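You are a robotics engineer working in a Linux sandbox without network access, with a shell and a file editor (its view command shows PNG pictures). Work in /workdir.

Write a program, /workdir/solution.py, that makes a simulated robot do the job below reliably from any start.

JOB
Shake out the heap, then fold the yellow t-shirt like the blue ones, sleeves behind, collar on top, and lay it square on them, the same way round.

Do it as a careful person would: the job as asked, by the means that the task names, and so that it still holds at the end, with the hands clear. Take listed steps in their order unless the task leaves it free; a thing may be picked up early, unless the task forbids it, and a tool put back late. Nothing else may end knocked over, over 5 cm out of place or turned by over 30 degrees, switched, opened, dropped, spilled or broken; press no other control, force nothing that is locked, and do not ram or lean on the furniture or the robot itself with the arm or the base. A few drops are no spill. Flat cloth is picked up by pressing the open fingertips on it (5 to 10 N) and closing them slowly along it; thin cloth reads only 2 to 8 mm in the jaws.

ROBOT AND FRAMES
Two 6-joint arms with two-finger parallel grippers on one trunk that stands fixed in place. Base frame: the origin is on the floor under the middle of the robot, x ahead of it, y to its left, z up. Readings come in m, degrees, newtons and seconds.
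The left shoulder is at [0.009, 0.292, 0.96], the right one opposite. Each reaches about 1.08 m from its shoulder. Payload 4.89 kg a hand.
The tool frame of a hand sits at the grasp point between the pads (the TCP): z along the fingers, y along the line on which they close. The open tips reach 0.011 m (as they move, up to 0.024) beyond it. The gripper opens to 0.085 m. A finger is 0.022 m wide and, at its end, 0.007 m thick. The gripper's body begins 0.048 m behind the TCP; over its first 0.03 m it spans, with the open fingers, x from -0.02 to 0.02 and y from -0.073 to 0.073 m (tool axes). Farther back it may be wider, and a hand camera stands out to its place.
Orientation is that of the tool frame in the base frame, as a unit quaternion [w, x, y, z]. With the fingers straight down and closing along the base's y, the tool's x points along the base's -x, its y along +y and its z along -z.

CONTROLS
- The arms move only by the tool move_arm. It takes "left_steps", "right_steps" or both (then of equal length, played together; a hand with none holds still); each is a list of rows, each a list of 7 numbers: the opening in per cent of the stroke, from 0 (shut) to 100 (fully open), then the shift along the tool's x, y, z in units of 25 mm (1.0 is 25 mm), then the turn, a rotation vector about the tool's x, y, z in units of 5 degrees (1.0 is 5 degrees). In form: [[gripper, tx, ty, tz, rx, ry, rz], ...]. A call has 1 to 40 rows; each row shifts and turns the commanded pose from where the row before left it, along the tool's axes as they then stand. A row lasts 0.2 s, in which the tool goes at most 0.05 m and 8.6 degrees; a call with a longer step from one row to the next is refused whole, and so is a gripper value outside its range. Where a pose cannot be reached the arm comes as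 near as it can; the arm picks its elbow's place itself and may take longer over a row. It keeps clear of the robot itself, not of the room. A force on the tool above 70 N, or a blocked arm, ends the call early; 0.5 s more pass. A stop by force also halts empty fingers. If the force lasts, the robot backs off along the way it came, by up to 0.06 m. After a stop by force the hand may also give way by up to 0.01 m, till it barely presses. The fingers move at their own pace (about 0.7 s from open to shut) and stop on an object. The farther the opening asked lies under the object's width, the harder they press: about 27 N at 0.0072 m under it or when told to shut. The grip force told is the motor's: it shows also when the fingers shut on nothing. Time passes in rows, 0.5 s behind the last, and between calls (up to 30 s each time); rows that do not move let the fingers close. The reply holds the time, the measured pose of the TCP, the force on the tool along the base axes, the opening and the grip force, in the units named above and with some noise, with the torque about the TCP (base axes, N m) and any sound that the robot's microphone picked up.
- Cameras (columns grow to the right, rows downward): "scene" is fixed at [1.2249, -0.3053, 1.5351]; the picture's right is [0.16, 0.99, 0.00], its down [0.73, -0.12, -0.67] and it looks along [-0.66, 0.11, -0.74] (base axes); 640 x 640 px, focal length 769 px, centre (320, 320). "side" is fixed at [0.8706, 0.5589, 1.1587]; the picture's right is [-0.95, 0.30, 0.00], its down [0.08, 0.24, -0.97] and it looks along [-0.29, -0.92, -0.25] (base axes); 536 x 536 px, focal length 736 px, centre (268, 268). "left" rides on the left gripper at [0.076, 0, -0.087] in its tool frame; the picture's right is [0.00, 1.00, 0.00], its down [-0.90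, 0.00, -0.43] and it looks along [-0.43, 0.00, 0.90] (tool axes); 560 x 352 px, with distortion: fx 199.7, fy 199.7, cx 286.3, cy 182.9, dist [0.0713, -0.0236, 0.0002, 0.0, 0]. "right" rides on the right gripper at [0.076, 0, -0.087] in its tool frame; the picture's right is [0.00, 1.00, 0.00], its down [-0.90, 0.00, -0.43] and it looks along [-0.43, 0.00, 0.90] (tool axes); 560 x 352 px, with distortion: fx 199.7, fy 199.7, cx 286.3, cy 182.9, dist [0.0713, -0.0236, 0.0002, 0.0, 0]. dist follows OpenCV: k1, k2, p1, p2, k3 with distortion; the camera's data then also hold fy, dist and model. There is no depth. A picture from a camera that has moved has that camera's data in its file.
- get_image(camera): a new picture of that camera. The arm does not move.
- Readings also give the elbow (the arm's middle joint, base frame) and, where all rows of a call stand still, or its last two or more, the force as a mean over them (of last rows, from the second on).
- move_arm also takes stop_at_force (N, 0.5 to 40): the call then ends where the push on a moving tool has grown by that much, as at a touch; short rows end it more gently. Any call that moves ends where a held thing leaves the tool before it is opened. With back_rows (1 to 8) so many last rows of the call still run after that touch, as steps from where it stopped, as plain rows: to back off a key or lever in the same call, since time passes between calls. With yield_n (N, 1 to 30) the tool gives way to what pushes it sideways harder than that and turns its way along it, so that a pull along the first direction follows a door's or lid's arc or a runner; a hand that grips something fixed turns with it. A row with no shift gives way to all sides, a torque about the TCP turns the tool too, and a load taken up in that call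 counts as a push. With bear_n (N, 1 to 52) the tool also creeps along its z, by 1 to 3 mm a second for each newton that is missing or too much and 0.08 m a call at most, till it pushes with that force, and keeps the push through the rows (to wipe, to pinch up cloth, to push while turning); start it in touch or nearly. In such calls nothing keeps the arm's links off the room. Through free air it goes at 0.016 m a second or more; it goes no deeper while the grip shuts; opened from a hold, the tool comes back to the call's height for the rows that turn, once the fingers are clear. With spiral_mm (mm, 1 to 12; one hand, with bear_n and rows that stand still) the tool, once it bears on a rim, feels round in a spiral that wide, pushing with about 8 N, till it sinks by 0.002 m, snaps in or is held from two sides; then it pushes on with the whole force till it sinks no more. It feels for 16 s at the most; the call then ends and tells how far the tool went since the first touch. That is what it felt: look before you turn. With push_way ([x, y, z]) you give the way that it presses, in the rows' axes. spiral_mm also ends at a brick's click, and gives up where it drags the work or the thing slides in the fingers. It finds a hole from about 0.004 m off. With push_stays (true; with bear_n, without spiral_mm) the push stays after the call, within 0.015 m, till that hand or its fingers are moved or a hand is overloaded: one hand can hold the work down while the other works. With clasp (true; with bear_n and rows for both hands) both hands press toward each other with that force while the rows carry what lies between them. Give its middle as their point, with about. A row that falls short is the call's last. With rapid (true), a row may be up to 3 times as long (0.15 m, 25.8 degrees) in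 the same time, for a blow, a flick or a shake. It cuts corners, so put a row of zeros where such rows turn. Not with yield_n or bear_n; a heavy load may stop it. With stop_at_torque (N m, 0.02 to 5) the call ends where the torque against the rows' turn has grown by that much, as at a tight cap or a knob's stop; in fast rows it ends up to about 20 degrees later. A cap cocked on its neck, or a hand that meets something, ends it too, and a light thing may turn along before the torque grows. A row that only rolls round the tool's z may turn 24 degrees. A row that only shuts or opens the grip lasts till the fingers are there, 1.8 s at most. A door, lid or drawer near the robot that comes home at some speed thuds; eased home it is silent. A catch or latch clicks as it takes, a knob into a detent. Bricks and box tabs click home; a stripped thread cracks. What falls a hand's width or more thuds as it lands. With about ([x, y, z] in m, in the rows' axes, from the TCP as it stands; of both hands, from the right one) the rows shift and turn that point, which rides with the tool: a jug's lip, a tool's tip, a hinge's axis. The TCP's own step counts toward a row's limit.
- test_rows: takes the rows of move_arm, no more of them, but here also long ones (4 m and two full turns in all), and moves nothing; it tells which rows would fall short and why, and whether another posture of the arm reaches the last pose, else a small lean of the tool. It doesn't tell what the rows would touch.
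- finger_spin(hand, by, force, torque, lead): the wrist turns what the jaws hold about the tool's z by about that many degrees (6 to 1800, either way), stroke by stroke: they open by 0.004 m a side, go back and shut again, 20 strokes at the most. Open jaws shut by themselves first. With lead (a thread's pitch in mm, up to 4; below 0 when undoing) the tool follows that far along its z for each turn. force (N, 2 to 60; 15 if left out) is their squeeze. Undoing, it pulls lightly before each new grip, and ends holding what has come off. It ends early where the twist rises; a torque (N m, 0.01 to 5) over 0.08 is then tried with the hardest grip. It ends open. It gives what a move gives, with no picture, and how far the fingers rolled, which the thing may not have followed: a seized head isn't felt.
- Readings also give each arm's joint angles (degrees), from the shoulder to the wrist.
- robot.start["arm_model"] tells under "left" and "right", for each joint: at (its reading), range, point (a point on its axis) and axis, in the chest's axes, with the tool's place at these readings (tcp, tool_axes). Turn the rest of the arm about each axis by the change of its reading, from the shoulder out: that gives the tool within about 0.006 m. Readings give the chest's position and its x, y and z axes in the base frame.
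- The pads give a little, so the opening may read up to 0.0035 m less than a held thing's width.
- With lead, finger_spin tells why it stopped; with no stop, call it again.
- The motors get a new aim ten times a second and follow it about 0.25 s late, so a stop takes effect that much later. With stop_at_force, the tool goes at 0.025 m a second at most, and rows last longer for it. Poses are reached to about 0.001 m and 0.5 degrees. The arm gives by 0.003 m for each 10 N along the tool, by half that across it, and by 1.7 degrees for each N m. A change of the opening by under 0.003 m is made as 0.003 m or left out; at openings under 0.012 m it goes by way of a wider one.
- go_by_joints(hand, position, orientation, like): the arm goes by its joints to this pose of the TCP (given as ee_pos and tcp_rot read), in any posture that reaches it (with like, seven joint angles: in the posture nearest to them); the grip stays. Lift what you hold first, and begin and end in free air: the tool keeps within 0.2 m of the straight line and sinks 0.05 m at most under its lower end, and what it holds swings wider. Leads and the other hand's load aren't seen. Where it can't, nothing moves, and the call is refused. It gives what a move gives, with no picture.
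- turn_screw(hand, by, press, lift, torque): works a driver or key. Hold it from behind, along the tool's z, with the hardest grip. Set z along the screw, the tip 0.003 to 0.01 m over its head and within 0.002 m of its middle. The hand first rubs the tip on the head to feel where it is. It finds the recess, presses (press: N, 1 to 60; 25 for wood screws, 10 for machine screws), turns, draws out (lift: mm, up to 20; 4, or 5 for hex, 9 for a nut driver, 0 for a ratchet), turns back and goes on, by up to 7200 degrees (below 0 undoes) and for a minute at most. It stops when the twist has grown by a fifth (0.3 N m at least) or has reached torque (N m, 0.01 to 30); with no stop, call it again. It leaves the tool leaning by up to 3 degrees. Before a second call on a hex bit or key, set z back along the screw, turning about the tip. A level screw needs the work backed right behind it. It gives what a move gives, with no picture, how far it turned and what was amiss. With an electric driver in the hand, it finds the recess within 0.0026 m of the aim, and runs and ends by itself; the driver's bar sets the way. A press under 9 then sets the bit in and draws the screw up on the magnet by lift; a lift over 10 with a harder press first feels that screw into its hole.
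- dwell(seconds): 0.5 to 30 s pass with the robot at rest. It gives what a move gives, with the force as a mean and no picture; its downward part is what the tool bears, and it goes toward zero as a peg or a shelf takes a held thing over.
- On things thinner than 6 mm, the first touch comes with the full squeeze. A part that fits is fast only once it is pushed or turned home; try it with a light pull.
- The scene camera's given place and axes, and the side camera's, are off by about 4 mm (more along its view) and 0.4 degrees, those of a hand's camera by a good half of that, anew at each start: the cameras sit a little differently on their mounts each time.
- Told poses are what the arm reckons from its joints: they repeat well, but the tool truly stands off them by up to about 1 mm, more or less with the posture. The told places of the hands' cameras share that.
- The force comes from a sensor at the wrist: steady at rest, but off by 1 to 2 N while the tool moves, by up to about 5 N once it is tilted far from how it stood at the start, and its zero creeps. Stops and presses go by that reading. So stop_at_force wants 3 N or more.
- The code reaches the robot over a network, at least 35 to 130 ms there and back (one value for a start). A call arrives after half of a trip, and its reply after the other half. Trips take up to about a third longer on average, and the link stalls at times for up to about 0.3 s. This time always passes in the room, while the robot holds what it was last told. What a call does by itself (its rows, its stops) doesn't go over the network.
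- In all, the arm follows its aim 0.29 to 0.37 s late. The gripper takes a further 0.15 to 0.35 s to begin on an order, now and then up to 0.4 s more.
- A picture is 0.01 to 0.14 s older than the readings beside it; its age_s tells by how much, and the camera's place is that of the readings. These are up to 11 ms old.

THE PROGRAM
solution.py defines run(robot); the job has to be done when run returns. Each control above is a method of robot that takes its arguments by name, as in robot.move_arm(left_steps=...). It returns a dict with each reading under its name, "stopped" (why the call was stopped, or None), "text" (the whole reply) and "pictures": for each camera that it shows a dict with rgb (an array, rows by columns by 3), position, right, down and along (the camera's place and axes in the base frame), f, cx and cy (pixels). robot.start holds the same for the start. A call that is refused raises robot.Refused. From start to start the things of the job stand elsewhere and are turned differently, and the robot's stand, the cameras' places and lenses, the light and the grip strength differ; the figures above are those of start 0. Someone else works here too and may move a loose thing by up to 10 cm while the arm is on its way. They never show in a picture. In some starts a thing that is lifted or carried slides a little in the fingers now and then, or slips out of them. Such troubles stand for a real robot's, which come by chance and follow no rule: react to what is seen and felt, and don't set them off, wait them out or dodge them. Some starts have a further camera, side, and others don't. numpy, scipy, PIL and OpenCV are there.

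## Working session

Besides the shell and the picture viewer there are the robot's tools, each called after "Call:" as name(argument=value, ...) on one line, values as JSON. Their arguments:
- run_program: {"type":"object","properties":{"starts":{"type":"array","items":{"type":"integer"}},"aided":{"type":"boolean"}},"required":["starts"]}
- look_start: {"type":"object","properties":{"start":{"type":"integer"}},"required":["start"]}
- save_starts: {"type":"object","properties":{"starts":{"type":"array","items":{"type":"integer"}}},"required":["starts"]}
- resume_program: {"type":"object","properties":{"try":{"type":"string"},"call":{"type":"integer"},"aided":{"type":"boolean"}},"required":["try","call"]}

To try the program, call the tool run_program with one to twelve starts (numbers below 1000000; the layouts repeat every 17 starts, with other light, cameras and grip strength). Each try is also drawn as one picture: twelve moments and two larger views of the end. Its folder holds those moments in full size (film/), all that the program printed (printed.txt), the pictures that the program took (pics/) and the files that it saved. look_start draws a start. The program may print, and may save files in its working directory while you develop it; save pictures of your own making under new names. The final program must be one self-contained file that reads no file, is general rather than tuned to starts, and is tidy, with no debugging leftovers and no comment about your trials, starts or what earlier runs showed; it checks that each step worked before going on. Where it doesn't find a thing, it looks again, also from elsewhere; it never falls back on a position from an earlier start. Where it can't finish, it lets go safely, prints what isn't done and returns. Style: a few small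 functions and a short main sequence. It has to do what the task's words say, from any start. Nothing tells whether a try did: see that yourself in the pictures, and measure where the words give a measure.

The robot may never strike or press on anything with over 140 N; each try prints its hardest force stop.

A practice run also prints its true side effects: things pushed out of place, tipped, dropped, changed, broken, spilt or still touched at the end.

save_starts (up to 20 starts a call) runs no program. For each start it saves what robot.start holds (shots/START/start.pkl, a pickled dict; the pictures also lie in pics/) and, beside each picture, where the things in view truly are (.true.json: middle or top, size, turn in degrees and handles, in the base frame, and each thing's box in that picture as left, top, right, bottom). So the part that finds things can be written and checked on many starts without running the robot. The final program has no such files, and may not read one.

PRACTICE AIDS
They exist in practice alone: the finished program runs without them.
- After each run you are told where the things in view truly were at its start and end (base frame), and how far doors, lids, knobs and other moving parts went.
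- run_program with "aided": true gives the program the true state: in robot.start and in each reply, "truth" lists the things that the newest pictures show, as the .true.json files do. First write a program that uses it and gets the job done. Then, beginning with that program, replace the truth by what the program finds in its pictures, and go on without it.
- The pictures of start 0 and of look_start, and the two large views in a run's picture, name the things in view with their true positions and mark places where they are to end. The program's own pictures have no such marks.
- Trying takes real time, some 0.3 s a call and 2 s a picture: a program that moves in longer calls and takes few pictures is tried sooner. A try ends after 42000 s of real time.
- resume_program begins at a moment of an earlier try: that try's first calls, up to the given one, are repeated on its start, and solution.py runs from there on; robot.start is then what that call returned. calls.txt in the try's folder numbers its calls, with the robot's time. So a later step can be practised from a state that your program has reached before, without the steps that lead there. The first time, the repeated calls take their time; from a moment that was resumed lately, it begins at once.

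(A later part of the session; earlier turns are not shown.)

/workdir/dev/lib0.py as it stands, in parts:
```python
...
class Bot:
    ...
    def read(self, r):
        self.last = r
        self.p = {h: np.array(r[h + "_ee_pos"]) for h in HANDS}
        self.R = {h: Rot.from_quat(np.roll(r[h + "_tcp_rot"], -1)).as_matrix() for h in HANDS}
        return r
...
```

```bash
cd /workdir; ls; ls dev; wc -l dev/*.py solution.py; cat dev/build.sh; cat dev/variants.py; cat dev/devlog.py
```

```text
dev
pics
runs
shots
solution.py
start0
build.sh
core.py
devlog.py
evalheap.py
evalpile.py
exp1.py
exp2.py
exp3.py
job.py
kin.py
lib0.py
mock.py
mock2.py
mockall.py
old_job1.py
old_job2.py
old_job3.py
old_skills1.py
old_skills3.py
reach.py
reach2.py
sheet.py
skills.py
tops.py
util.py
variants.py
vision.py
   239 dev/core.py
    26 dev/devlog.py
    19 dev/evalheap.py
    18 dev/evalpile.py
    21 dev/exp1.py
    56 dev/exp2.py
    34 dev/exp3.py
   244 dev/job.py
    28 dev/kin.py
   107 dev/lib0.py
    31 dev/mock.py
    72 dev/mock2.py
    12 dev/mockall.py
   145 dev/old_job1.py
   188 dev/old_job2.py
   220 dev/old_job3.py
    91 dev/old_skills1.py
   106 dev/old_skills3.py
    17 dev/reach.py
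    13 dev/reach2.py
    25 dev/sheet.py
   134 dev/skills.py
    26 dev/tops.py
    43 dev/util.py
     2 dev/variants.py
   184 dev/vision.py
   829 solution.py
  2930 total
cd /workdir/dev; cat core.py vision.py skills.py job.py devlog.py variants.py > ../solution.py
VARIANTS = {}
RESUME = {}

# ---------------------------------------------------------------- DEV
import time as _time, json as _json
V = {}
_T0 = _time.time()
_LOG = []
def log(*a):
    _LOG.append(" ".join(str(x) for x in a))
    if V.get("echo"): print(_LOG[-1])
    else: open("log.txt", "w").write("\n".join(_LOG) + "\n")
def log_move(arms, n, hands):
    r = arms.reply
    extra = [l for l in r["text"].split("\n") if ("short" in l or "sound" in l or "heard" in l or "left the" in l)]
    log(f"[{_time.time()-_T0:5.0f}s {r['clock']:6.1f}] {n:2d}r", *(f"{h[0]}:{np.round(arms.measured(h)['at'],3).tolist()} y{arms.pose[h]['yaw']:.0f} l{np.round(arms.pose[h]['lean']).astype(int).tolist()} w{1000*r[h+'_width']:.1f} F{r[h+'_ft_force']}" for h in hands), r["stopped"] or "", *extra)
def log_picture(r, cam):
    for t in r.get("truth", []):
        if "yellow" in t["name"]: log("   truth", cam, {k: v for k, v in t.items() if k not in ("name", "box", "corners")}); break
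    else: log("   pic", cam)
def setup(robot):
    np.set_printoptions(precision=3, suppress=True)
    key = tuple(np.round(robot.start["left_ee_pos"][:2], 2))
    s = min(SIGN, key=lambda k: np.linalg.norm(np.array(SIGN[k]) - robot.start["left_ee_pos"][:2]))
    c = robot.start['clock']
    V.update(VARIANTS.get(s, {}) if c < 1 else RESUME[min(RESUME, key=lambda k: abs(k - c))])
    log("layout", s, V)
SIGN = {0:(0.5544,0.0778),1:(0.5102,0.2322),2:(0.6504,0.2972),3:(0.5465,0.1252),4:(0.5397,0.1503),5:(0.5306,0.1812),6:(0.6447,0.352),7:(0.5521,0.0964),8:(0.5938,0.4006),9:(0.5279,0.1879),10:(0.6365,0.1334),11:(0.5311,0.1792),12:(0.5865,0.2935),13:(0.5302,0.1823),14:(0.5795,0.2581),15:(0.6367,0.1787),16:(0.4794,0.3541)}
```

```bash
cd /workdir; cat dev/core.py
```

```text
"""Shake out the yellow t-shirt, fold it like the blue ones and lay it on them."""
import cv2
import numpy as np
from scipy.spatial.transform import Rotation

HANDS = ("left", "right")
SHOULDER = {"left": np.array([0.06, 0.42, 0.96]), "right": np.array([0.06, -0.42, 0.96])}
PARK = {"left": (0.45, 0.80, 1.10), "right": (0.45, -0.35, 1.10)}
UP = np.array([0.0, 0.0, 1.0])
STROKE = 0.085          # widest opening of the jaws
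TIP = 0.024             # from the TCP to the ends of the shut fingers
TABLE = 0.739           # height of the table top
HAND_BALLS = np.array([(0, 0, -0.19, 0.048), (0, 0, -0.145, 0.047), (0, 0, -0.1, 0.042), (0, 0.038, -0.055, 0.024),
                       (0, -0.038, -0.055, 0.024), (0, 0, -0.02, 0.018), (0.081, 0, -0.098, 0.026)])
LEANS = np.array([(a, b) for a in range(-60, 61, 6) for b in range(-60, 61, 6) if np.hypot(a, b) <= 60], float)


class Trouble(Exception):
    """A step did not work out."""


class Missed(Trouble):
    """The fingers did not get the cloth; it is worth another look and another try."""


# ---------------------------------------------------------------- geometry

def unit(v):
    return v / np.maximum(np.linalg.norm(v, axis=-1, keepdims=True), 1e-9)


def heading(v):
    return np.degrees(np.arctan2(v[1], v[0]))


def toward(degrees):
    return np.stack([np.cos(np.radians(degrees)), np.sin(np.radians(degrees))], -1)


def left_of(v):
    return np.array([-v[1], v[0]])


def wrap(degrees, period=360.0):
    return (degrees + period / 2) % period - period / 2


def above(xy, height):
    return np.array([xy[0], xy[1], TABLE + height])


def tool_axes(yaw, lean):
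    """Fingers down, turned by yaw, with their tips swung by lean (degrees toward x and y)."""
    yaw, lean = np.atleast_1d(yaw), np.atleast_2d(lean)
    turn = Rotation.from_rotvec(yaw[:, None] * UP, degrees=True)
    swing = Rotation.from_rotvec(np.c_[lean[:, 1], -lean[:, 0], 0 * lean[:, 0]], degrees=True)
    return (swing * turn).as_matrix() @ np.diag([-1.0, 1.0, -1.0])


def yaw_and_lean(axes):
    z = axes[:, 2]
    lean = unit(z[:2]) * np.degrees(np.arccos(np.clip(-z[2], -1, 1)))
    return heading(-(tool_axes(0.0, lean)[0] @ np.diag([-1.0, 1.0, -1.0])).T @ axes[:, 0]), lean


# ---------------------------------------------------------------- arms

def arm_shape(hand, tip, yaw, lean):
    """Balls (x, y, z, radius) that enclose the arm in each given posture, and how far each is from the arm's limits."""
    axes = tool_axes(yaw, lean)
    side, base, z = (1 if hand == "left" else -1), SHOULDER[hand], axes[:, :, 2]
    tcp = tip - TIP * z
    wrist = tcp - 0.242 * z
    radius = np.linalg.norm((wrist - base)[:, :2], axis=1)
    swing = heading((wrist - base).T) + side * np.degrees(np.arcsin(np.minimum(1, 0.134 / radius)))
    inward = side * np.cross(np.c_[toward(swing), 0 * swing], UP)
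    ahead = unit(side * np.cross(inward, z))
    knuckle = wrist - 0.1 * ahead
    fore = knuckle - 0.134 * inward
    span = np.linalg.norm(fore - base, axis=1, keepdims=True)
    way = (fore - base) / span
    along = np.minimum((span ** 2 + 0.425 ** 2 - 0.392 ** 2) / (2 * span), 0.425)
    elbow = base + along * way + np.sqrt(0.425 ** 2 - along ** 2) * side * np.cross(inward, way)
    links = [(base + 0.07 * inward, base + 0.15 * inward, 2, 0.065), (base + 0.138 * inward, elbow + 0.138 * inward, 7, 0.06),
             (elbow, fore, 6, 0.05), (fore, knuckle, 3, 0.05), (1.4 * knuckle - 0.4 * wrist, wrist, 3, 0.05)]
    balls = [np.c_[a + t * (b - a), 0 * swing + size] for a, b, count, size in links for t in np.linspace(0, 1, count)]
    balls += [np.c_[tcp + axes @ ball[:3], 0 * swing + ball[3]] for ball in HAND_BALLS]
    roll = heading([-(axes[:, :, k] * ahead).sum(1) for k in (0, 1)])
    roll = yaw - swing + wrap(roll - yaw + swing)
    return np.stack(balls, 1), np.minimum.reduce([0.811 - span[:, 0], radius - 0.28, (170 - np.abs(roll)) / 500])


def clearance(balls, blocks):
    """How far the balls stay from the table and from blocks (middle, direction, half sizes, top)."""
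    gap = balls[..., 2] - TABLE
    for middle, along, half, top in blocks:
        beside = np.maximum(np.abs((balls[..., :2] - middle) @ np.c_[along, left_of(along)]) - half, 0)
        gap = np.minimum(gap, np.hypot(np.linalg.norm(beside, axis=-1), np.maximum(balls[..., 2] - top, 0)))
    return (gap - balls[..., 3]).min(-1) - 0.004


def best_postures(options, blocks):
    """The cheapest pair of postures that the arms reach clear of each other, and whether there is such a pair.

    options[hand] holds arrays of equal length under at, yaw, lean and cost."""
    balls, cost = {}, {}
    for hand, option in options.items():
        balls[hand], slack = arm_shape(hand, option["at"], option["yaw"], option["lean"])
        slack = np.minimum(slack, clearance(balls[hand], blocks))
        cost[hand] = option["cost"] + np.where(slack < 0, 1e6 - 1e7 * slack, 0)
    total = cost["left"][:, None] + cost["right"]
    best, best_cost = None, np.inf
    for chunk in np.split(np.argsort(total, axis=None)[:4000], [1, 30, 200, 600, 1200, 2000, 3000]):
        if len(chunk) == 0 or total.flat[chunk[0]] >= best_cost:
            break
        i, j = np.unravel_index(chunk, total.shape)
        a, b = balls["left"][i][:, :, None], balls["right"][j][:, None]
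        gap = (np.linalg.norm(a[..., :3] - b[..., :3], axis=-1) - a[..., 3] - b[..., 3]).min((1, 2)) - 0.02
        costs = total[i, j] + np.where(gap < 0, 1e6 - 1e7 * gap, 0)
        if costs.min() < best_cost:
            best, best_cost = dict(left=i[costs.argmin()], right=j[costs.argmin()]), costs.min()
    return {h: {key: options[h][key][k] for key in ("at", "yaw", "lean")} for h, k in best.items()}, best_cost < 1e6


def lean_options(pose, others=LEANS[:0]):
    leans = np.vstack([pose["lean"], others])
    count = len(leans)
    return dict(at=np.tile(pose["at"], (count, 1)), yaw=np.full(count, pose["yaw"]), lean=leans, cost=((leans - pose["lean"]) ** 2).sum(1))


def with_reachable_leans(poses, free, blocks):
    """The poses, with the hands named in free leaned as little off their wish as reach and clearance allow."""
    for others in (LEANS[:0], LEANS):
        found, feasible = best_postures({h: lean_options(poses[h], others if h in free else LEANS[:0]) for h in HANDS}, blocks)
        if feasible:
            break
    if not feasible: log("   infeasible", {h: np.round(poses[h]["at"], 3) for h in HANDS})  # DEV
    return {hand: dict(poses[hand], lean=found[hand]["lean"]) for hand in HANDS}


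def blend(a, b, t):
    return {h: {key: a[h][key] + t * (b[h][key] - a[h][key]) for key in a[h]} for h in HANDS}


def tcp_pose(pose):
    axes = tool_axes(pose["yaw"], pose["lean"])[0]
    return pose["at"] - TIP * axes[:, 2], axes


def row_between(a, b):
    (p, r), (q, s) = tcp_pose(a), tcp_pose(b)
    turn = Rotation.from_matrix(r.T @ s).as_rotvec(degrees=True)
    return [float(v) for v in (np.clip(100 * b["grip"] / STROKE, 0, 100), *(r.T @ (q - p) / 0.025), *(turn / 5))]


def rows_needed(a, b, step, turn):
    rows = np.array([row_between(a[h], b[h]) for h in HANDS])
    most = max(np.linalg.norm(rows[:, 1:4], axis=1).max() * 0.025 / step, np.linalg.norm(rows[:, 4:], axis=1).max() * 5 / turn)
    return max(1, int(np.ceil(most)))


class Arms:
    """Both arms. A pose holds at (the fingertips' place), yaw, lean and grip (the opening)."""

    def __init__(self, robot):
        self.robot, self.reply, self.blocks = robot, robot.start, []
        self.pose = {h: dict(self.measured(h), grip=min(STROKE, robot.start[h + "_width"])) for h in HANDS}

    def measured(self, hand):
        axes = Rotation.from_quat(np.roll(self.reply[hand + "_tcp_rot"], -1)).as_matrix()
        yaw, lean = yaw_and_lean(axes)
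        return dict(at=self.reply[hand + "_ee_pos"] + TIP * axes[:, 2], yaw=yaw, lean=lean)

    def at(self, hand):
        return self.pose[hand]["at"].copy()

    def force(self, hand):
        return np.array(self.reply[hand + "_ft_force"])

    def holds(self, hand):
        return self.pose[hand]["grip"] == 0 and self.reply[hand + "_width"] > 0.0008

    def choose(self, options):
        """The best of the options for the hands named there; the other hand counts as parked."""
        parked = {h: lean_options(dict(at=PARK[h], yaw=0.0, lean=np.zeros(2))) for h in HANDS}
        for hand, option in options.items():
            outward = heading((option["at"] - SHOULDER[hand]).T) + (10 if hand == "left" else -10)
            option["yaw"] = outward + wrap(option["yaw"] - outward)
        return best_postures({**parked, **options}, self.blocks)

    def plan(self, stops, scale):
        """The poses of both hands after each row."""
        path = [self.pose]
        for stop in stops:
            start, free = path[-1], [h for h in HANDS if h in stop and not stop.get("rigid")]
            goal = {h: dict(start[h], **{k: np.array(v, float) for k, v in stop.get(h, {}).items()}) for h in HANDS}
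            goal = with_reachable_leans(goal, free, self.blocks)
            if not stop.get("ramp"):
                start = {h: dict(start[h], grip=goal[h]["grip"]) for h in HANDS}
            count = max(stop.get("rows", 1), rows_needed(start, goal, scale * stop.get("step", 0.046), scale * 7.8))
            for k in range(1, count + 1):
                last, pose = path[-1], with_reachable_leans(blend(start, goal, k / count), free, self.blocks)
                parts = rows_needed(last, pose, scale * 0.049, scale * 8.4)
                path += [blend(last, pose, i / parts) for i in range(1, parts + 1)]
        return path

    def move(self, *stops, **options):
        """Go through the stops: each gives what changes for each hand, and perhaps rows, step, ramp or rigid."""
        path = self.plan(stops, 3 if options.get("rapid") else 1)
        hands = [h for h in HANDS if any(h in stop for stop in stops)]
        holding = [h for h in hands if self.holds(h) and path[-1][h]["grip"] == 0]
        most = 6 if "stop_at_force" in options else 12 if any(map(self.holds, HANDS)) else 40
        size = int(np.ceil((len(path) - 1) / np.ceil((len(path) - 1) / most)))
        for first in range(0, len(path) - 1, size):
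            part = path[first:first + size + 1]
            rows = {h + "_steps": [row_between(a[h], b[h]) for a, b in zip(part, part[1:])] for h in hands}
            self.reply = self.robot.move_arm(**rows, **options)
            self.pose, astray = dict(part[-1]), False
            for hand in hands:
                wanted, seen = self.pose[hand], self.measured(hand)
                miss = np.linalg.norm(seen["at"] - wanted["at"])
                if miss > 0.002 or "bear_n" in options:
                    self.pose[hand] = dict(wanted, at=seen["at"] - 0.0003 * self.force(hand) * ("bear_n" in options))
                if abs(wrap(seen["yaw"] - wanted["yaw"])) + np.linalg.norm(seen["lean"] - wanted["lean"]) > 2:
                    self.pose[hand] = dict(self.pose[hand], yaw=wanted["yaw"] + wrap(seen["yaw"] - wanted["yaw"]), lean=seen["lean"])
                astray |= miss > 0.025
            log_move(self, len(part) - 1, hands)  # DEV
            if not all(map(self.holds, holding)):
                raise Trouble("the cloth slipped out of the fingers")
            if "stop_at_force" in options and self.reply["stopped"]:
                return
            if astray or self.reply["stopped"]:
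                raise Trouble(self.reply["stopped"] or "an arm fell short of its goal")

    def picture(self, camera):
        reply = self.robot.get_image(camera=camera)
        log_picture(reply, camera)  # DEV
        return dict(reply["pictures"][camera], opening=reply.get(camera + "_width"))
```

```bash
cd /workdir; cat dev/vision.py
```

```text
# ---------------------------------------------------------------- seeing

PILE_HEIGHT = 0.042
CELL = 0.002
CORNER = np.array([0.1, -0.7])
GRID = CORNER + CELL * np.moveaxis(np.mgrid[:500, :1050], 0, -1).astype(np.float32)


def cell_of(xy):
    index = np.rint((np.asarray(xy) - CORNER) / CELL).astype(int)
    return np.clip(index[..., 0], 0, GRID.shape[0] - 1), np.clip(index[..., 1], 0, GRID.shape[1] - 1)


def disc(radius):
    size = 2 * int(round(radius / CELL)) + 1
    return cv2.getStructuringElement(cv2.MORPH_ELLIPSE, (size, size))


def morph(mask, operation, radius):
    return cv2.morphologyEx(mask.astype(np.uint8), operation, disc(radius)) > 0


def from_above(picture, height):
    """The picture laid on the grid at that height over the table, and where the view is not hidden by the own fingers."""
    offset = np.dstack([GRID, np.full(GRID.shape[:2], TABLE + height)]) - picture["position"]
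    x, y, z = (offset @ picture[axis] for axis in ("right", "down", "along"))
    x, y = x / np.maximum(z, 0.01), y / np.maximum(z, 0.01)
    r2 = np.minimum(x * x + y * y, 3.0)
    k1, k2, p1, p2, k3 = picture.get("dist", np.zeros(5))
    gain = 1 + r2 * (k1 + r2 * (k2 + r2 * k3))
    u = picture["f"] * (x * gain + 2 * p1 * x * y + p2 * (r2 + 2 * x * x)) + picture["cx"]
    v = picture.get("fy", picture["f"]) * (y * gain + p1 * (r2 + 2 * y * y) + 2 * p2 * x * y) + picture["cy"]
    rows, columns = picture["rgb"].shape[:2]
    seen = (z > 0.01) & (u > 1) & (u < columns - 2) & (v > 1) & (v < rows - 2)
    if "dist" in picture:
        finger = picture.get("opening", STROKE) / 0.27
        seen &= (y < 0.11) | ((np.abs(x) < finger - 0.02) & (y < 0.65)) | ((np.abs(x) > finger + 0.24) & (y < 0.28))
    rgb = cv2.remap(picture["rgb"], u.astype(np.float32), v.astype(np.float32), cv2.INTER_LINEAR)
    return rgb.astype(np.float32), seen


def colours(rgb):
    """Masks of the yellow, red, green and blue cells."""
    r, g, b = np.moveaxis(rgb, -1, 0)
    top = rgb.max(-1) + 12
    return dict(yellow=((np.minimum(r, g) - b) / top > 0.2) & (r > 0.97 * g) & (g > 0.55 * r),
                red=((r - g) / top > 0.36) & ((r - b) / top > 0.4),
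                green=((g - r) / top > 0.15) & ((g - b) / top > 0.2),
                blue=((b - r) / top > 0.38) & (g > r))


def pieces(mask, least):
    """The connected parts of at least that area, filled, the largest first."""
    contours, _ = cv2.findContours(mask.astype(np.uint8), cv2.RETR_EXTERNAL, cv2.CHAIN_APPROX_NONE)
    contours = sorted((c for c in contours if cv2.contourArea(c) * CELL ** 2 > least), key=cv2.contourArea, reverse=True)
    return [cv2.drawContours(np.zeros(mask.shape, np.uint8), [c], 0, 1, -1) > 0 for c in contours]


def shirt_in(picture, height):
    """The cells that the shirt covers in this picture, those of its print, and the cells that the picture shows."""
    rgb, seen = from_above(picture, height)
    colour = {name: mask & seen for name, mask in colours(rgb).items()}
    cloth = morph(colour["yellow"] | colour["red"] | colour["green"], cv2.MORPH_CLOSE, 0.004)
    shirt = np.zeros_like(seen)
    for piece in pieces(cloth, 0.0005):
        if colour["yellow"][piece].mean() > 0.6 and colour["green"][piece].mean() < V.get("green", 0.16):
            shirt |= piece
    return shirt, shirt & colour["red"], seen


def footprint(pictures, height=0.003):
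    """The shirt: the cells it covers in every picture that shows them (high parts, which shift from view to view, drop
    out), whether its print shows and whether it is all in view. None if there is no shirt."""
    shirts, prints, seens = zip(*(shirt_in(picture, height) for picture in pictures))
    found = pieces(np.any(shirts, 0) & np.all([shirt | ~seen for shirt, seen in zip(shirts, seens)], 0), 0.008)
    if not found:
        return None
    return dict(mask=found[0], middle=GRID[found[0]].mean(0), printed=(np.any(prints, 0) & found[0]).sum() * CELL ** 2 > 0.0003,
                whole=np.any(seens, 0)[morph(found[0], cv2.MORPH_DILATE, 0.004)].all(), height=height)


def has_moved(shirt, picture, place):
    """Whether cloth that lay near place is gone from this picture, or a flat shirt has spread beyond its outline."""
    mask, _, seen = shirt_in(picture, shirt["height"])
    changed = morph(shirt["mask"], cv2.MORPH_ERODE, 0.014) & ~mask
    if not shirt.get("heaped"):
        changed |= mask & ~morph(shirt["mask"], cv2.MORPH_DILATE, 0.024)
    near = np.linalg.norm(GRID - place, axis=-1) < (0.1 if shirt.get("heaped") else 0.06)
    log("   changed", (changed & near & seen).sum() * CELL ** 2, "seen", (near & seen).sum() / near.sum())  # DEV
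    return (changed & near & morph(seen, cv2.MORPH_ERODE, 0.004)).sum() * CELL ** 2 > V.get("moved", 0.0008)


def outline(mask):
    """Points one cell apart round the mask, counter-clockwise."""
    contour = max(cv2.findContours(mask.astype(np.uint8), cv2.RETR_EXTERNAL, cv2.CHAIN_APPROX_NONE)[0], key=len)
    points = CORNER + CELL * contour[:, 0, ::-1]
    if np.sum(points[:, 0] * np.roll(points[:, 1], -1) - points[:, 1] * np.roll(points[:, 0], -1)) < 0:
        points = points[::-1]
    points = sum(np.roll(points, k, 0) for k in (-1, 0, 1)) / 3
    run = np.r_[0, np.cumsum(np.linalg.norm(np.diff(points, axis=0), axis=1))]
    marks = np.arange(0, run[-1], CELL)
    return np.c_[np.interp(marks, run, points[:, 0]), np.interp(marks, run, points[:, 1])]


def corners_of(mask):
    """The outline's outer corners: place, direction into the cloth, and likeness (0 to 1) to a sewn right angle."""
    points = outline(mask)
    def edge(near, far):
        return unit(np.roll(points, -far, 0) - np.roll(points, -near, 0))
    def turning(near, far):
        return wrap(heading(edge(near, far).T) - heading(edge(-far, -near).T))
    wide, close = turning(3, 15), turning(1, 6)
    sharp = turning(0, 8)
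    found = []
    for k in np.flatnonzero((sharp > 40) & np.all([sharp >= np.roll(sharp, s) for s in range(-8, 9)], 0)):
        likeness = np.exp(-((wide[k] - 90) / 30) ** 2 - ((close[k] - 75) / 45) ** 2)
        found.append(dict(at=points[k], inward=unit(edge(3, 15)[k] - edge(-15, -3)[k]), likeness=likeness))
    return found


def cover(mask, origin, along, u, v):
    """The share of a rectangle (ranges u along the direction and v to its left) that the mask covers."""
    a, b = np.meshgrid(np.arange(*u, 0.004), np.arange(*v, 0.004))
    return mask[cell_of(origin + a[..., None] * along + b[..., None] * left_of(along))].mean()


def extent(mask, origin, way, band=0.011):
    """How far the mask reaches from origin along way, within band of that line."""
    cells = GRID[mask] - origin
    return np.max(cells[np.abs(cells @ left_of(way)) < band] @ way, initial=0) + CELL / 2


def find_hem(mask):
    """The two corners of a hem that lies out straight, and the direction from it toward the collar; or None."""
    best, best_score = None, 0.75
    corners = corners_of(mask)
    for a in corners:
        for b in corners:
            width = np.linalg.norm(a["at"] - b["at"])
            if 0.27 < width < 0.345:
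                middle, along, half = (a["at"] + b["at"]) / 2, left_of(unit(b["at"] - a["at"])), width / 2
                inside = cover(mask, middle, along, (0.012, 0.07), (0.012 - half, half - 0.01))
                beside = [cover(mask, middle, along, (0, 0.06), (s * (half + 0.028) - 0.01, s * (half + 0.028) + 0.01)) for s in (1, -1)]
                score = inside - cover(mask, middle, along, (-0.045, -0.022), (-half, half)) - np.mean(beside)
                if score > best_score:
                    best, best_score = (a["at"], b["at"], along), score
    return best


def rectangle_of(mask):
    """Middle, direction of the long side, length and width of the smallest rectangle round the mask."""
    middle, size, angle = cv2.minAreaRect(outline(mask).astype(np.float32))
    return np.array(middle), toward(angle if size[0] > size[1] else angle + 90), max(size) + CELL, min(size) + CELL


def box_of(mask, along):
    """Middle, length and width of the box round the mask that lies along this direction."""
    axes = np.c_[along, left_of(along)]
    low, high = np.percentile(GRID[mask] @ axes, [0.3, 99.7], axis=0)
    return dict(middle=axes @ (low + high) / 2, along=along, length=high[0] - low[0] + CELL, width=high[1] - low[1] + CELL)


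def band_of(mask, way):
    """The box of a shirt with folded sides, which lies roughly along way; its side edges give the direction."""
    middle = GRID[mask].mean(0)
    marks = np.linspace(-0.32, 0.32, 9) * box_of(mask, way)["length"]
    centres = [extent(mask, middle + u * way, left_of(way)) - extent(mask, middle + u * way, -left_of(way)) for u in marks]
    return box_of(mask, unit(way + np.polyfit(marks, centres, 1)[0] / 2 * left_of(way)))


def pile_in(pictures):
    """The pile's middle, direction toward its collar, length and width; None unless the pictures show all of it."""
    views = [from_above(picture, PILE_HEIGHT) for picture in pictures]
    blues = [colours(rgb)["blue"] & seen for rgb, seen in views]
    blue = np.any(blues, 0) & np.all([mask | ~seen for mask, (_, seen) in zip(blues, views)], 0)
    seen = np.any([seen for _, seen in views], 0)
    for piece in pieces(morph(blue, cv2.MORPH_OPEN, 0.004), 0.025):
        middle, along, length, width = rectangle_of(piece)
        if length < 0.3 and piece.sum() * CELL ** 2 > 0.8 * length * width and seen[morph(piece, cv2.MORPH_DILATE, 0.004)].all():
            lines = np.hypot(*np.gradient(cv2.GaussianBlur(views[0][0].mean(-1), (0, 0), 1.2)))
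            ends = [cover(lines, middle, s * along, (length / 2 - 0.07, length / 2 - 0.03), (-0.05, 0.05)) for s in (1, -1)]
            return dict(middle=middle, along=along if ends[0] > ends[1] else -along, length=length, width=width, outline=outline(piece)[::5])
    return None
```

```bash
cd /workdir; cat dev/skills.py
```

```text
# ---------------------------------------------------------------- what the hands do

UPRIGHT = dict(lean=(0, 0))


def view_options(hand, eye, target):
    """Postures that put the hand's camera at or near eye, with target in the free part of its picture."""
    options = []
    for short in (0.0, 0.04, 0.08, 0.14):
        place = eye + short * unit((SHOULDER[hand] - eye) * [1, 1, 0])
        aim = unit(target - place)
        for yaw in range(-180, 180, 30):
            lean = unit(aim[:2]) * np.degrees(np.arccos(-aim[2])) - 7 * toward(yaw)
            tip = place - tool_axes(yaw, lean)[0] @ [0.076, 0, -0.087 - TIP]
            options.append((tip, yaw, lean, abs(yaw) + 5000 * short))
    return dict(zip(("at", "yaw", "lean", "cost"), map(np.array, zip(*options))))


def look(arms, target, **eyes):
    """Pictures of a place on the table from the given eyes, one for each hand named; the other hand parks."""
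    poses, _ = arms.choose({hand: view_options(hand, eye, above(target, 0)) for hand, eye in eyes.items()})
    arms.move({hand: dict(pose, grip=STROKE) for hand, pose in poses.items()})
    return [arms.picture(hand) for hand in eyes]


def edge_spot(edge, inward, bite=0.026, height=0.002, play=0):
    """One finger is to stand still on the cloth, bite inside its edge; the other sweeps the edge up to it."""
    return dict(at=edge + (bite - 0.002) * inward, way=inward, slide=bite / 2, play=play, height=height, opening=bite + 0.004)


def pinch_options(spot):
    """Postures from which the jaws shut on the spot as they slide along its way, give or take its play."""
    options = []
    for turn in np.arange(-spot["play"], spot["play"] + 1, 10):
        start = above(spot["at"] - spot["slide"] * toward(heading(spot["way"]) + turn), spot["height"])
        for yaw in heading(spot["way"]) + turn + np.array([-90, 90]):
            for lean in range(-45, 46, 5):
                swing = lean * toward(yaw)
                edge = np.append(np.sign(lean) * 0.009 * np.cos(np.radians(lean)) * toward(yaw), 0.0095 * abs(np.sin(np.radians(lean))))
                cost = (swing ** 2).sum() + 0.2 * turn ** 2 + (5 * abs(wrap(yaw - spot["yaw"])) if "yaw" in spot else 0.2 * abs(wrap(yaw)))
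                options.append((start + edge, wrap(yaw), swing + spot.get("tilt", 0), cost))
    return dict(zip(("at", "yaw", "lean", "cost"), map(np.array, zip(*options))))


def hover(arms, spots, height):
    """Bring the open fingers over the spots; gives the poses in which they will touch."""
    poses, feasible = arms.choose({hand: pinch_options(spot) for hand, spot in spots.items()})
    if not feasible:
        raise Trouble("the cloth lies out of reach")
    over = {hand: dict(poses[hand], at=poses[hand]["at"] + height * UP, grip=spot["opening"]) for hand, spot in spots.items()}
    idle = {hand: poses[hand] for hand in HANDS if hand not in spots and np.linalg.norm(arms.at(hand) - PARK[hand]) > 0.01}
    arms.move({**over, **idle})
    return {hand: poses[hand] for hand in spots}


def pinch(arms, shirt, spots):
    """See that the shirt still lies as it lay, press the open fingertips on the spots and shut them slowly along it."""
    poses = hover(arms, spots, 0.14 if shirt.get("heaped") else 0.08)
    if any([has_moved(shirt, arms.picture(hand), spot["at"]) for hand, spot in spots.items()]):
        raise Missed("the shirt has been moved")
    arms.move({h: dict(p, at=p["at"] + 0.018 * UP) for h, p in poses.items()},
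              dict({h: dict(at=p["at"] + 0.001 * UP) for h, p in poses.items()}, rows=2, rigid=True))
    lines = {h: toward(pose["yaw"] + 90) for h, pose in poses.items()}
    slides = {h: np.append(np.copysign(spots[h]["slide"], line @ spots[h]["way"]) * line, 0) for h, line in lines.items()}
    arms.move(dict({h: {} for h in poses}, rows=2, rigid=True),
              dict({h: dict(at=arms.at(h) + slides[h], grip=0.0) for h in poses}, rows=4, ramp=True, rigid=True), bear_n=V.get("press", 6))
    if not all(arms.holds(hand) for hand in poses):
        release(arms, list(poses), opening=0.04)
        raise Missed("the fingers shut on nothing")


def release(arms, hands, way=(0, 0), wipe=0.025, opening=0.018):
    """Open the fingers, stroke on along way so that the rear one lays the edge flat, and rise."""
    way = np.append(way, 0)
    arms.move(dict({h: dict(at=arms.at(h) + opening / 2 * way, grip=opening) for h in hands}, rows=3),
              dict({h: dict(at=arms.at(h) + (opening / 2 + wipe) * way) for h in hands}, rows=2),
              dict({h: dict(at=arms.at(h) + (opening / 2 + wipe) * way + 0.06 * UP) for h in hands}, rows=2))


def turn_over(arms, shirt, edges, targets, way, height, bite=0.026):
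    """Take the cloth by these points of its edge (one for each hand) and turn it over along way, onto the targets."""
    pinch(arms, shirt, {hand: edge_spot(edge, way, bite) for hand, edge in edges.items()})
    stops = [dict(step=0.035) for _ in range(6)]
    for hand, target in targets.items():
        travel = above(target - (bite + 0.004) * way, height) - arms.at(hand)
        for stop, t in zip(stops, np.arange(1, 7) / 6):
            arc = travel * (1 - np.cos(np.pi * t)) / 2 + 0.4 * np.linalg.norm(travel) * np.sin(np.pi * t) * UP
            stop[hand] = dict(at=arms.at(hand) + arc, lean=(1 - t) * arms.pose[hand]["lean"])
    arms.move(*stops)
    release(arms, list(edges), way)


def shifted(arms, shift, rise, **rest):
    """A stop for both hands, upright, this far from where they are."""
    return dict({h: dict(at=arms.at(h) + np.append(shift, rise), **UPRIGHT) for h in HANDS}, **rest)


def abreast(x, y, height, span, **rest):
    return {hand: dict(rest, at=above((x, y + side * span / 2), height)) for hand, side in zip(HANDS, (1, -1))}


def span_of(arms):
    return np.linalg.norm(arms.at("left") - arms.at("right"))


def stretch(arms, most):
    """Draw the hands apart till the cloth between them is just taut, or to this span."""
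    x, y, z = (arms.at("left") + arms.at("right")) / 2
    while span_of(arms) < most - 0.01:
        arms.move(dict(abreast(x, y, z - TABLE, most), step=0.01), stop_at_force=3)
        if arms.reply["stopped"] and arms.force("right")[1] - arms.force("left")[1] > 4:
            return span_of(arms) - 0.015
    return most


def farthest(arms, y, span, height, yaws, most):
    """How far ahead, up to most, both hands get abreast."""
    for x in np.arange(most, 0.5, -0.01):
        goal = abreast(x, y, height, span, lean=np.zeros(2))
        if best_postures({h: lean_options(dict(goal[h], yaw=yaws[h]), LEANS[np.hypot(*LEANS.T) < 44]) for h in HANDS}, arms.blocks)[1]:
            break
    return x


def retried(step, *arguments):
    """Do a step that begins with a look; after a miss, do it again."""
    for tries_left in (2, 1, 0):
        try:
            return step(*arguments)
        except Missed as missed:
            log("missed", missed)  # DEV
            if not tries_left:
                raise
```

```bash
cd /workdir; cat dev/job.py
```

```text
# ---------------------------------------------------------------- the job

AHEAD = np.array([1.0, 0.0])
CUFF_SPAN = 0.39        # a little less than the shirt measures between the held cuffs


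def survey(arms):
    """The pile, and where the shirt lies. Tells the arms of the pile and of the wall behind the table."""
    pictures = look(arms, (0.6, -0.05), left=above((0.55, 0.3), 0.58), right=above((0.55, -0.15), 0.58))
    shirt = footprint(pictures, 0.02) or footprint(look(arms, (0.55, 0.6), left=above((0.55, 0.6), 0.58)), 0.02)
    if not shirt:
        raise Trouble("the yellow shirt is not to be seen")
    pile = find_pile(arms, pictures)
    wall = max(0.87, GRID[shirt["mask"]][:, 0].max() + 0.015)
    arms.blocks = [(pile["middle"], pile["along"], np.array([pile["length"], pile["width"]]) / 2, TABLE + PILE_HEIGHT),
                   (np.array([wall + 0.5, 0]), AHEAD, np.array([0.5, 2]), TABLE + 0.18)]
    log("pile", pile["middle"], pile["along"], pile["length"], pile["width"], "shirt", shirt["middle"], "wall", wall)  # DEV
    return pile, shirt["middle"]


def find_pile(arms, pictures):
    """Look at the blue shirts from straight above."""
    for height in (0.42, 0.5, 0.58):
        views = [from_above(picture, PILE_HEIGHT) for picture in pictures]
        blue = pieces(np.any([colours(rgb)["blue"] & seen for rgb, seen in views], 0), 0.008)
        place = GRID[blue[0]].mean(0) if blue else np.array([0.55, 0.0])
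        pictures = look(arms, place, right=above(place - (0.02, 0), height))
        pile = pile_in(pictures)
        if pile:
            return pile
    raise Trouble("the blue shirts are not to be seen")


def see_shirt(arms, place, eye=0.56, height=0.003):
    """The whole shirt, seen from above."""
    hand = "left" if place[1] > -0.05 else "right"
    for eye in (eye, 0.56, 0.62):
        shirt = footprint(look(arms, place, **{hand: above(place - (0.08 * eye, 0), eye)}), height)
        if shirt and shirt["whole"]:
            return shirt
        place = shirt["middle"] - (0.03, 0) if shirt else place
    raise Trouble("the yellow shirt is not to be seen")


def lane_beside(pile):
    """The line to the left of the pile on which the spread shirt, sleeves near and hem far, has room."""
    x, y = pile["outline"].T
    least = np.max(y + np.where(x < 0.52, 0.225, 0.172))
    return max(0.2, least, min(0.48, least + 0.03))


def corner_spot(corner):
    return dict(at=corner["at"] + 0.028 * corner["inward"], way=left_of(corner["inward"]), slide=0.005, play=80, height=0.003, opening=0.034)


def lay_down(arms, lane, span):
    """Trail what hangs from the hands onto the table, toward the robot, and let go."""
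    arms.move(abreast(0.67, lane, 0.31, span, **UPRIGHT), abreast(0.365, lane, 0.025, span, **UPRIGHT))
    release(arms, HANDS, opening=0.045)


def shake_out(arms, place, lane):
    """Lift the heap by the two corners that lie farthest apart, spread it, shake it and lay it down."""
    shirt = footprint(look(arms, place, left=above(place + (-0.08, 0.13), 0.33), right=above(place + (-0.03, -0.15), 0.33)))
    corners = corners_of(shirt["mask"]) if shirt else []
    pairs = [(a, b) for a in corners for b in corners if a["at"][1] > b["at"][1]]
    if not pairs:
        raise Trouble("no corners of the shirt are to be seen")
    pair = max(pairs, key=lambda p: np.linalg.norm(p[0]["at"] - p[1]["at"]) + 0.02 * (p[0]["likeness"] + p[1]["likeness"]))
    log("corners", pair)  # DEV
    pinch(arms, dict(shirt, heaped=True), {hand: corner_spot(corner) for hand, corner in zip(HANDS, pair)})
    hang = abreast(0.6, lane, 0.44, min(CUFF_SPAN, span_of(arms) + 0.1), **UPRIGHT)
    for hand, corner, other in zip(HANDS, pair, (-90, 90)):
        hang[hand]["yaw"] = np.clip(arms.pose[hand]["yaw"] + wrap(other - heading(corner["inward"])), -90, 110)
    arms.move({h: dict(at=arms.at(h) + (-0.04, 0, 0.28)) for h in HANDS}, hang)
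    span = stretch(arms, CUFF_SPAN)
    high, low = (dict(abreast(0.6, lane, height, span), rigid=True) for height in (0.44, 0.33))
    arms.move(low, low, high, high, low, low, high, high, rapid=True)
    lay_down(arms, lane, span)


def lay_out(arms, shirt, hem, lane):
    """Lift the shirt by the corners of its hem till it hangs free, and trail it out flat, away from the robot."""
    ends = sorted(hem[:2], key=lambda corner: -corner[1])
    pinch(arms, shirt, {hand: dict(edge_spot(end + 0.015 * unit(other - end), hem[2], play=50), yaw=-90)
                        for hand, end, other in zip(HANDS, ends, ends[::-1])})
    span = span_of(arms)
    yaws = {h: arms.pose[h]["yaw"] + wrap(90 - heading(ends[0] - ends[1])) for h in HANDS}
    limit = farthest(arms, lane, span, 0.009, yaws, 0.79)
    end = min(0.755, limit - 0.005)
    log("hem end", end)  # DEV
    hang = abreast(end - V.get("hang_back", 0.44), lane, 0.47, span, **UPRIGHT)
    for hand in HANDS:
        hang[hand]["yaw"] = yaws[hand]
    arms.move(abreast(arms.at("left")[0] - 0.08, lane, 0.25, span, **UPRIGHT), hang)
    arms.move(dict(abreast(end - V.get("hang_back", 0.44), lane, 0.42, span, **UPRIGHT), rows=2), abreast(end - 0.06, lane, 0.035, span, **UPRIGHT))
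    arms.move(dict(abreast(end, lane, 0.009, span, **UPRIGHT), step=0.03))
    release(arms, HANDS, AHEAD, wipe=min(0.02, limit - end - 0.004))


def flat_shape(shirt):
    """The hem's middle, the direction toward the collar and half the body's width, if the shirt lies flat on its face."""
    hem = find_hem(shirt["mask"])
    if not hem or shirt["printed"]:
        return None
    middle, along = (hem[0] + hem[1]) / 2, hem[2]
    sides = [[extent(shirt["mask"], middle + u * along, side * left_of(along)) for side in (1, -1)] for u in (0.1, 0.18, 0.31)]
    half, middle = np.mean(sides[:2]), middle + left_of(along) * np.mean([left - right for left, right in sides[:2]]) / 2
    log("flat", sides, extent(shirt["mask"], middle, along, 0.08), cover(shirt["mask"], middle, along, (0.015, 0.36), (-0.135, 0.135)))  # DEV
    if along @ AHEAD < -0.9 and min(sides[2]) > half + 0.01 and extent(shirt["mask"], middle, along, 0.08) > 0.4 \
            and cover(shirt["mask"], middle, along, (0.015, 0.36), (-0.135, 0.135)) > 0.98:
        return dict(hem=middle, along=along, half=half, place=middle + 0.22 * along)
    return None


def spread(arms):
    """Shake the heap out till the shirt lies flat on its face beside the pile; gives its shape and the pile."""
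    pile, place = survey(arms)
    lane = lane_beside(pile)
    log("lane", lane)  # DEV
    for _ in range(6):
        shirt = see_shirt(arms, place)
        flat, hem = flat_shape(shirt), find_hem(shirt["mask"])
        if flat:
            return flat, pile
        try:
            if hem:
                lay_out(arms, shirt, hem, lane)
            else:
                shake_out(arms, shirt["middle"], lane)
            place = np.array([0.54 if hem else 0.48, lane])
        except Missed as missed:
            log("missed", missed)  # DEV
            place = shirt["middle"]
    raise Trouble("the shirt would not lie flat")


def fold_sleeve(arms, flat, out, line):
    shirt = see_shirt(arms, flat["place"])
    root = flat["hem"] + V.get("su", 0.3) * flat["along"]
    reach = extent(shirt["mask"], root, out)
    log("sleeve", reach)  # DEV
    turn_over(arms, shirt, dict(left=root + reach * out), dict(left=root + (2 * line - reach) * out), -out, 0.02)


def fold_corner(arms, flat, out, line):
    shirt, along = see_shirt(arms, flat["place"]), flat["along"]
    cells = GRID[shirt["mask"]] - flat["hem"]
    root = flat["hem"] + (max(0.0, cells[np.argmax(cells @ (out - along))] @ along) + 0.02) * along
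    target = flat["hem"] + 0.015 * along + (2 * line - flat["half"]) * out
    turn_over(arms, shirt, dict(left=root + extent(shirt["mask"], root, out) * out), dict(left=target), -out, 0.013)


def fold_sides(arms, flat, width):
    """Turn each sleeve onto the back, and after it the hem's corner on its side."""
    for out in (left_of(flat["along"]), -left_of(flat["along"])):
        retried(fold_sleeve, arms, flat, out, width / 2)
        retried(fold_corner, arms, flat, out, width / 2 - V.get("taper", 0.008))


def end_spots(shirt, band, way, bite, aside, height):
    """Spots for the two hands on the end of the band from which way leads into it."""
    lines = [band["middle"] + side * aside * left_of(band["along"]) for side in (1, -1)]
    reach = [extent(shirt["mask"], line, -way) for line in lines]
    return {hand: dict(edge_spot(line - max(reach) * way, way, bite + np.ptp(reach), height), yaw=yaw) for hand, line, yaw in zip(HANDS, lines, (-90, 90))}


def fold_top(arms, flat):
    """Lay the collar half onto the hem half, drawing the hem within reach on the way; gives the place of the packet."""
    shirt = see_shirt(arms, flat["place"])
    band = band_of(shirt["mask"], -flat["along"])
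    log("band", band, [[round(extent(shirt["mask"], flat["hem"] + u * flat["along"], s * left_of(flat["along"])), 3) for u in (0.02, 0.1, 0.2, 0.3, 0.38)] for s in (1, -1)])  # DEV
    way, bite = band["along"], 0.032
    if V.get("way") == "A":  # DEV
        edges = {h: band["middle"] + s * 0.062 * left_of(way) for h, s in zip(HANDS, (1, -1))}  # DEV
        edges = {h: e + way * extent(shirt["mask"], e, way) for h, e in edges.items()}  # DEV
        turn_over(arms, shirt, edges, {h: e - band["length"] * way for h, e in edges.items()}, -way, 0.022, 0.03)  # DEV
        return band["middle"] - 0.105 * way, -1  # DEV
    pinch(arms, shirt, end_spots(shirt, band, way, bite, V.get("top_grab", 0.07), 0.003))
    start = (arms.at("left") + arms.at("right"))[:2] / 2
    limit = farthest(arms, start[1], span_of(arms), 0.014, {h: arms.pose[h]["yaw"] for h in HANDS}, V.get("top_most", 0.72))
    back = limit - 0.01 - 0.28 - start[0]
    log("top limit", limit, back)  # DEV
    arms.move(shifted(arms, min(0, back) * way, 0.08, step=0.03), shifted(arms, back * way, 0.15, step=0.03), shifted(arms, (back + 0.07) * way, 0.15, step=0.03))
    lying = footprint([arms.picture(hand) for hand in HANDS])
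    ahead = extent(lying["mask"], start + (back + 0.07) * way, way, 0.05) if lying else 0
    log("hem ahead", ahead)  # DEV
    if not 0.15 < ahead < 0.3:
        raise Trouble("the hem is not where it should be")
    last = ahead - bite - V.get("top_less", 0.005)
    arms.move(shifted(arms, (last - 0.035) * way, -0.095, step=0.03), shifted(arms, last * way, V.get("top_last", 0.011) - 0.15, step=0.03))
    place = (arms.at("left") + arms.at("right"))[:2] / 2 - 0.07 * way
    release(arms, HANDS, way, wipe=0.02, opening=0.022)
    return place, 1


def stack(arms, place, facing, pile):
    """Lift the packet by its fold and trail it onto the pile, from the pile's collar to its fold."""
    shirt = see_shirt(arms, place, 0.45, 0.012)
    band = band_of(shirt["mask"], AHEAD)
    log("packet", band)  # DEV
    way, length = facing * band["along"], band["length"]
    spots = end_spots(shirt, band, way, V.get("bite", 0.034), V.get("grab", 0.064), 0.006)
    pinch(arms, shirt, {hand: dict(spot, tilt=6 * way) for hand, spot in spots.items()})
    held = {h: dict(aside=(arms.at(h)[:2] - band["middle"]) @ left_of(band["along"]), yaw=arms.pose[h]["yaw"] - heading(band["along"])) for h in HANDS}

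    def over_pile(ahead, height, **rest):
        return dict({h: dict(at=above(pile["middle"] + ahead * pile["along"] + grip["aside"] * left_of(pile["along"]), PILE_HEIGHT + height),
                             yaw=grip["yaw"] + heading(pile["along"]), **UPRIGHT) for h, grip in held.items()}, **rest)

    hang, end = length - 0.02, V.get("end_in", 0.028) - length / 2
    arms.move(shifted(arms, 0.08 * way, 0.14), shifted(arms, 0.1 * way, hang + 0.08), over_pile(length / 2 + 0.05, hang + 0.035))
    now = pile_in([arms.picture(hand) for hand in HANDS])
    log("pile now", now and (now["middle"] - pile["middle"], heading(now["along"]) - heading(pile["along"]), now["length"], now["width"]))  # DEV
    arms.move(over_pile(length / 2 + 0.05, hang - 0.015, step=0.03), over_pile(length / 2 - 0.04, hang - 0.025, step=0.03),
              over_pile(end + 0.03, 0.05, step=0.03), over_pile(end, V.get("last", 0.018), step=0.02))
    release(arms, HANDS, -pile["along"], wipe=V.get("last_wipe", 0.015), opening=0.03)


def misfit(arms, pile):
    """How far the shirt's edges lie from those of the pile."""
    place = pile["middle"]
    shirt = footprint(look(arms, place, right=above(place - (0.03, 0), 0.42)), PILE_HEIGHT + 0.016)
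    box = box_of(shirt["mask"], pile["along"])
    print("off", (box["middle"] - pile["middle"]) @ np.c_[pile["along"], left_of(pile["along"])], "size", box["length"], box["width"],
          "fill", shirt["mask"].sum() * CELL ** 2 / box["length"] / box["width"])
    arms.picture("scene")


def run(robot):
    setup(robot)  # DEV
    arms = Arms(robot)
    try:
        flat, pile = spread(arms)
        fold_sides(arms, flat, pile["width"] + V.get("wider", 0))
        place, facing = retried(fold_top, arms, flat)
        pile = find_pile(arms, [arms.picture("left")])
        retried(stack, arms, place, facing, pile)
        misfit(arms, pile)
    except Trouble as trouble:
        print("trouble", trouble)
        arms.picture("left"); arms.picture("scene")
```

```bash
cd /workdir; cat > dev/variants.py <<'E'
VARIANTS = {}
RESUME = {}
E
sh dev/build.sh; python -c "import ast;ast.parse(open('solution.py').read())"
```

```text
(no output)
```

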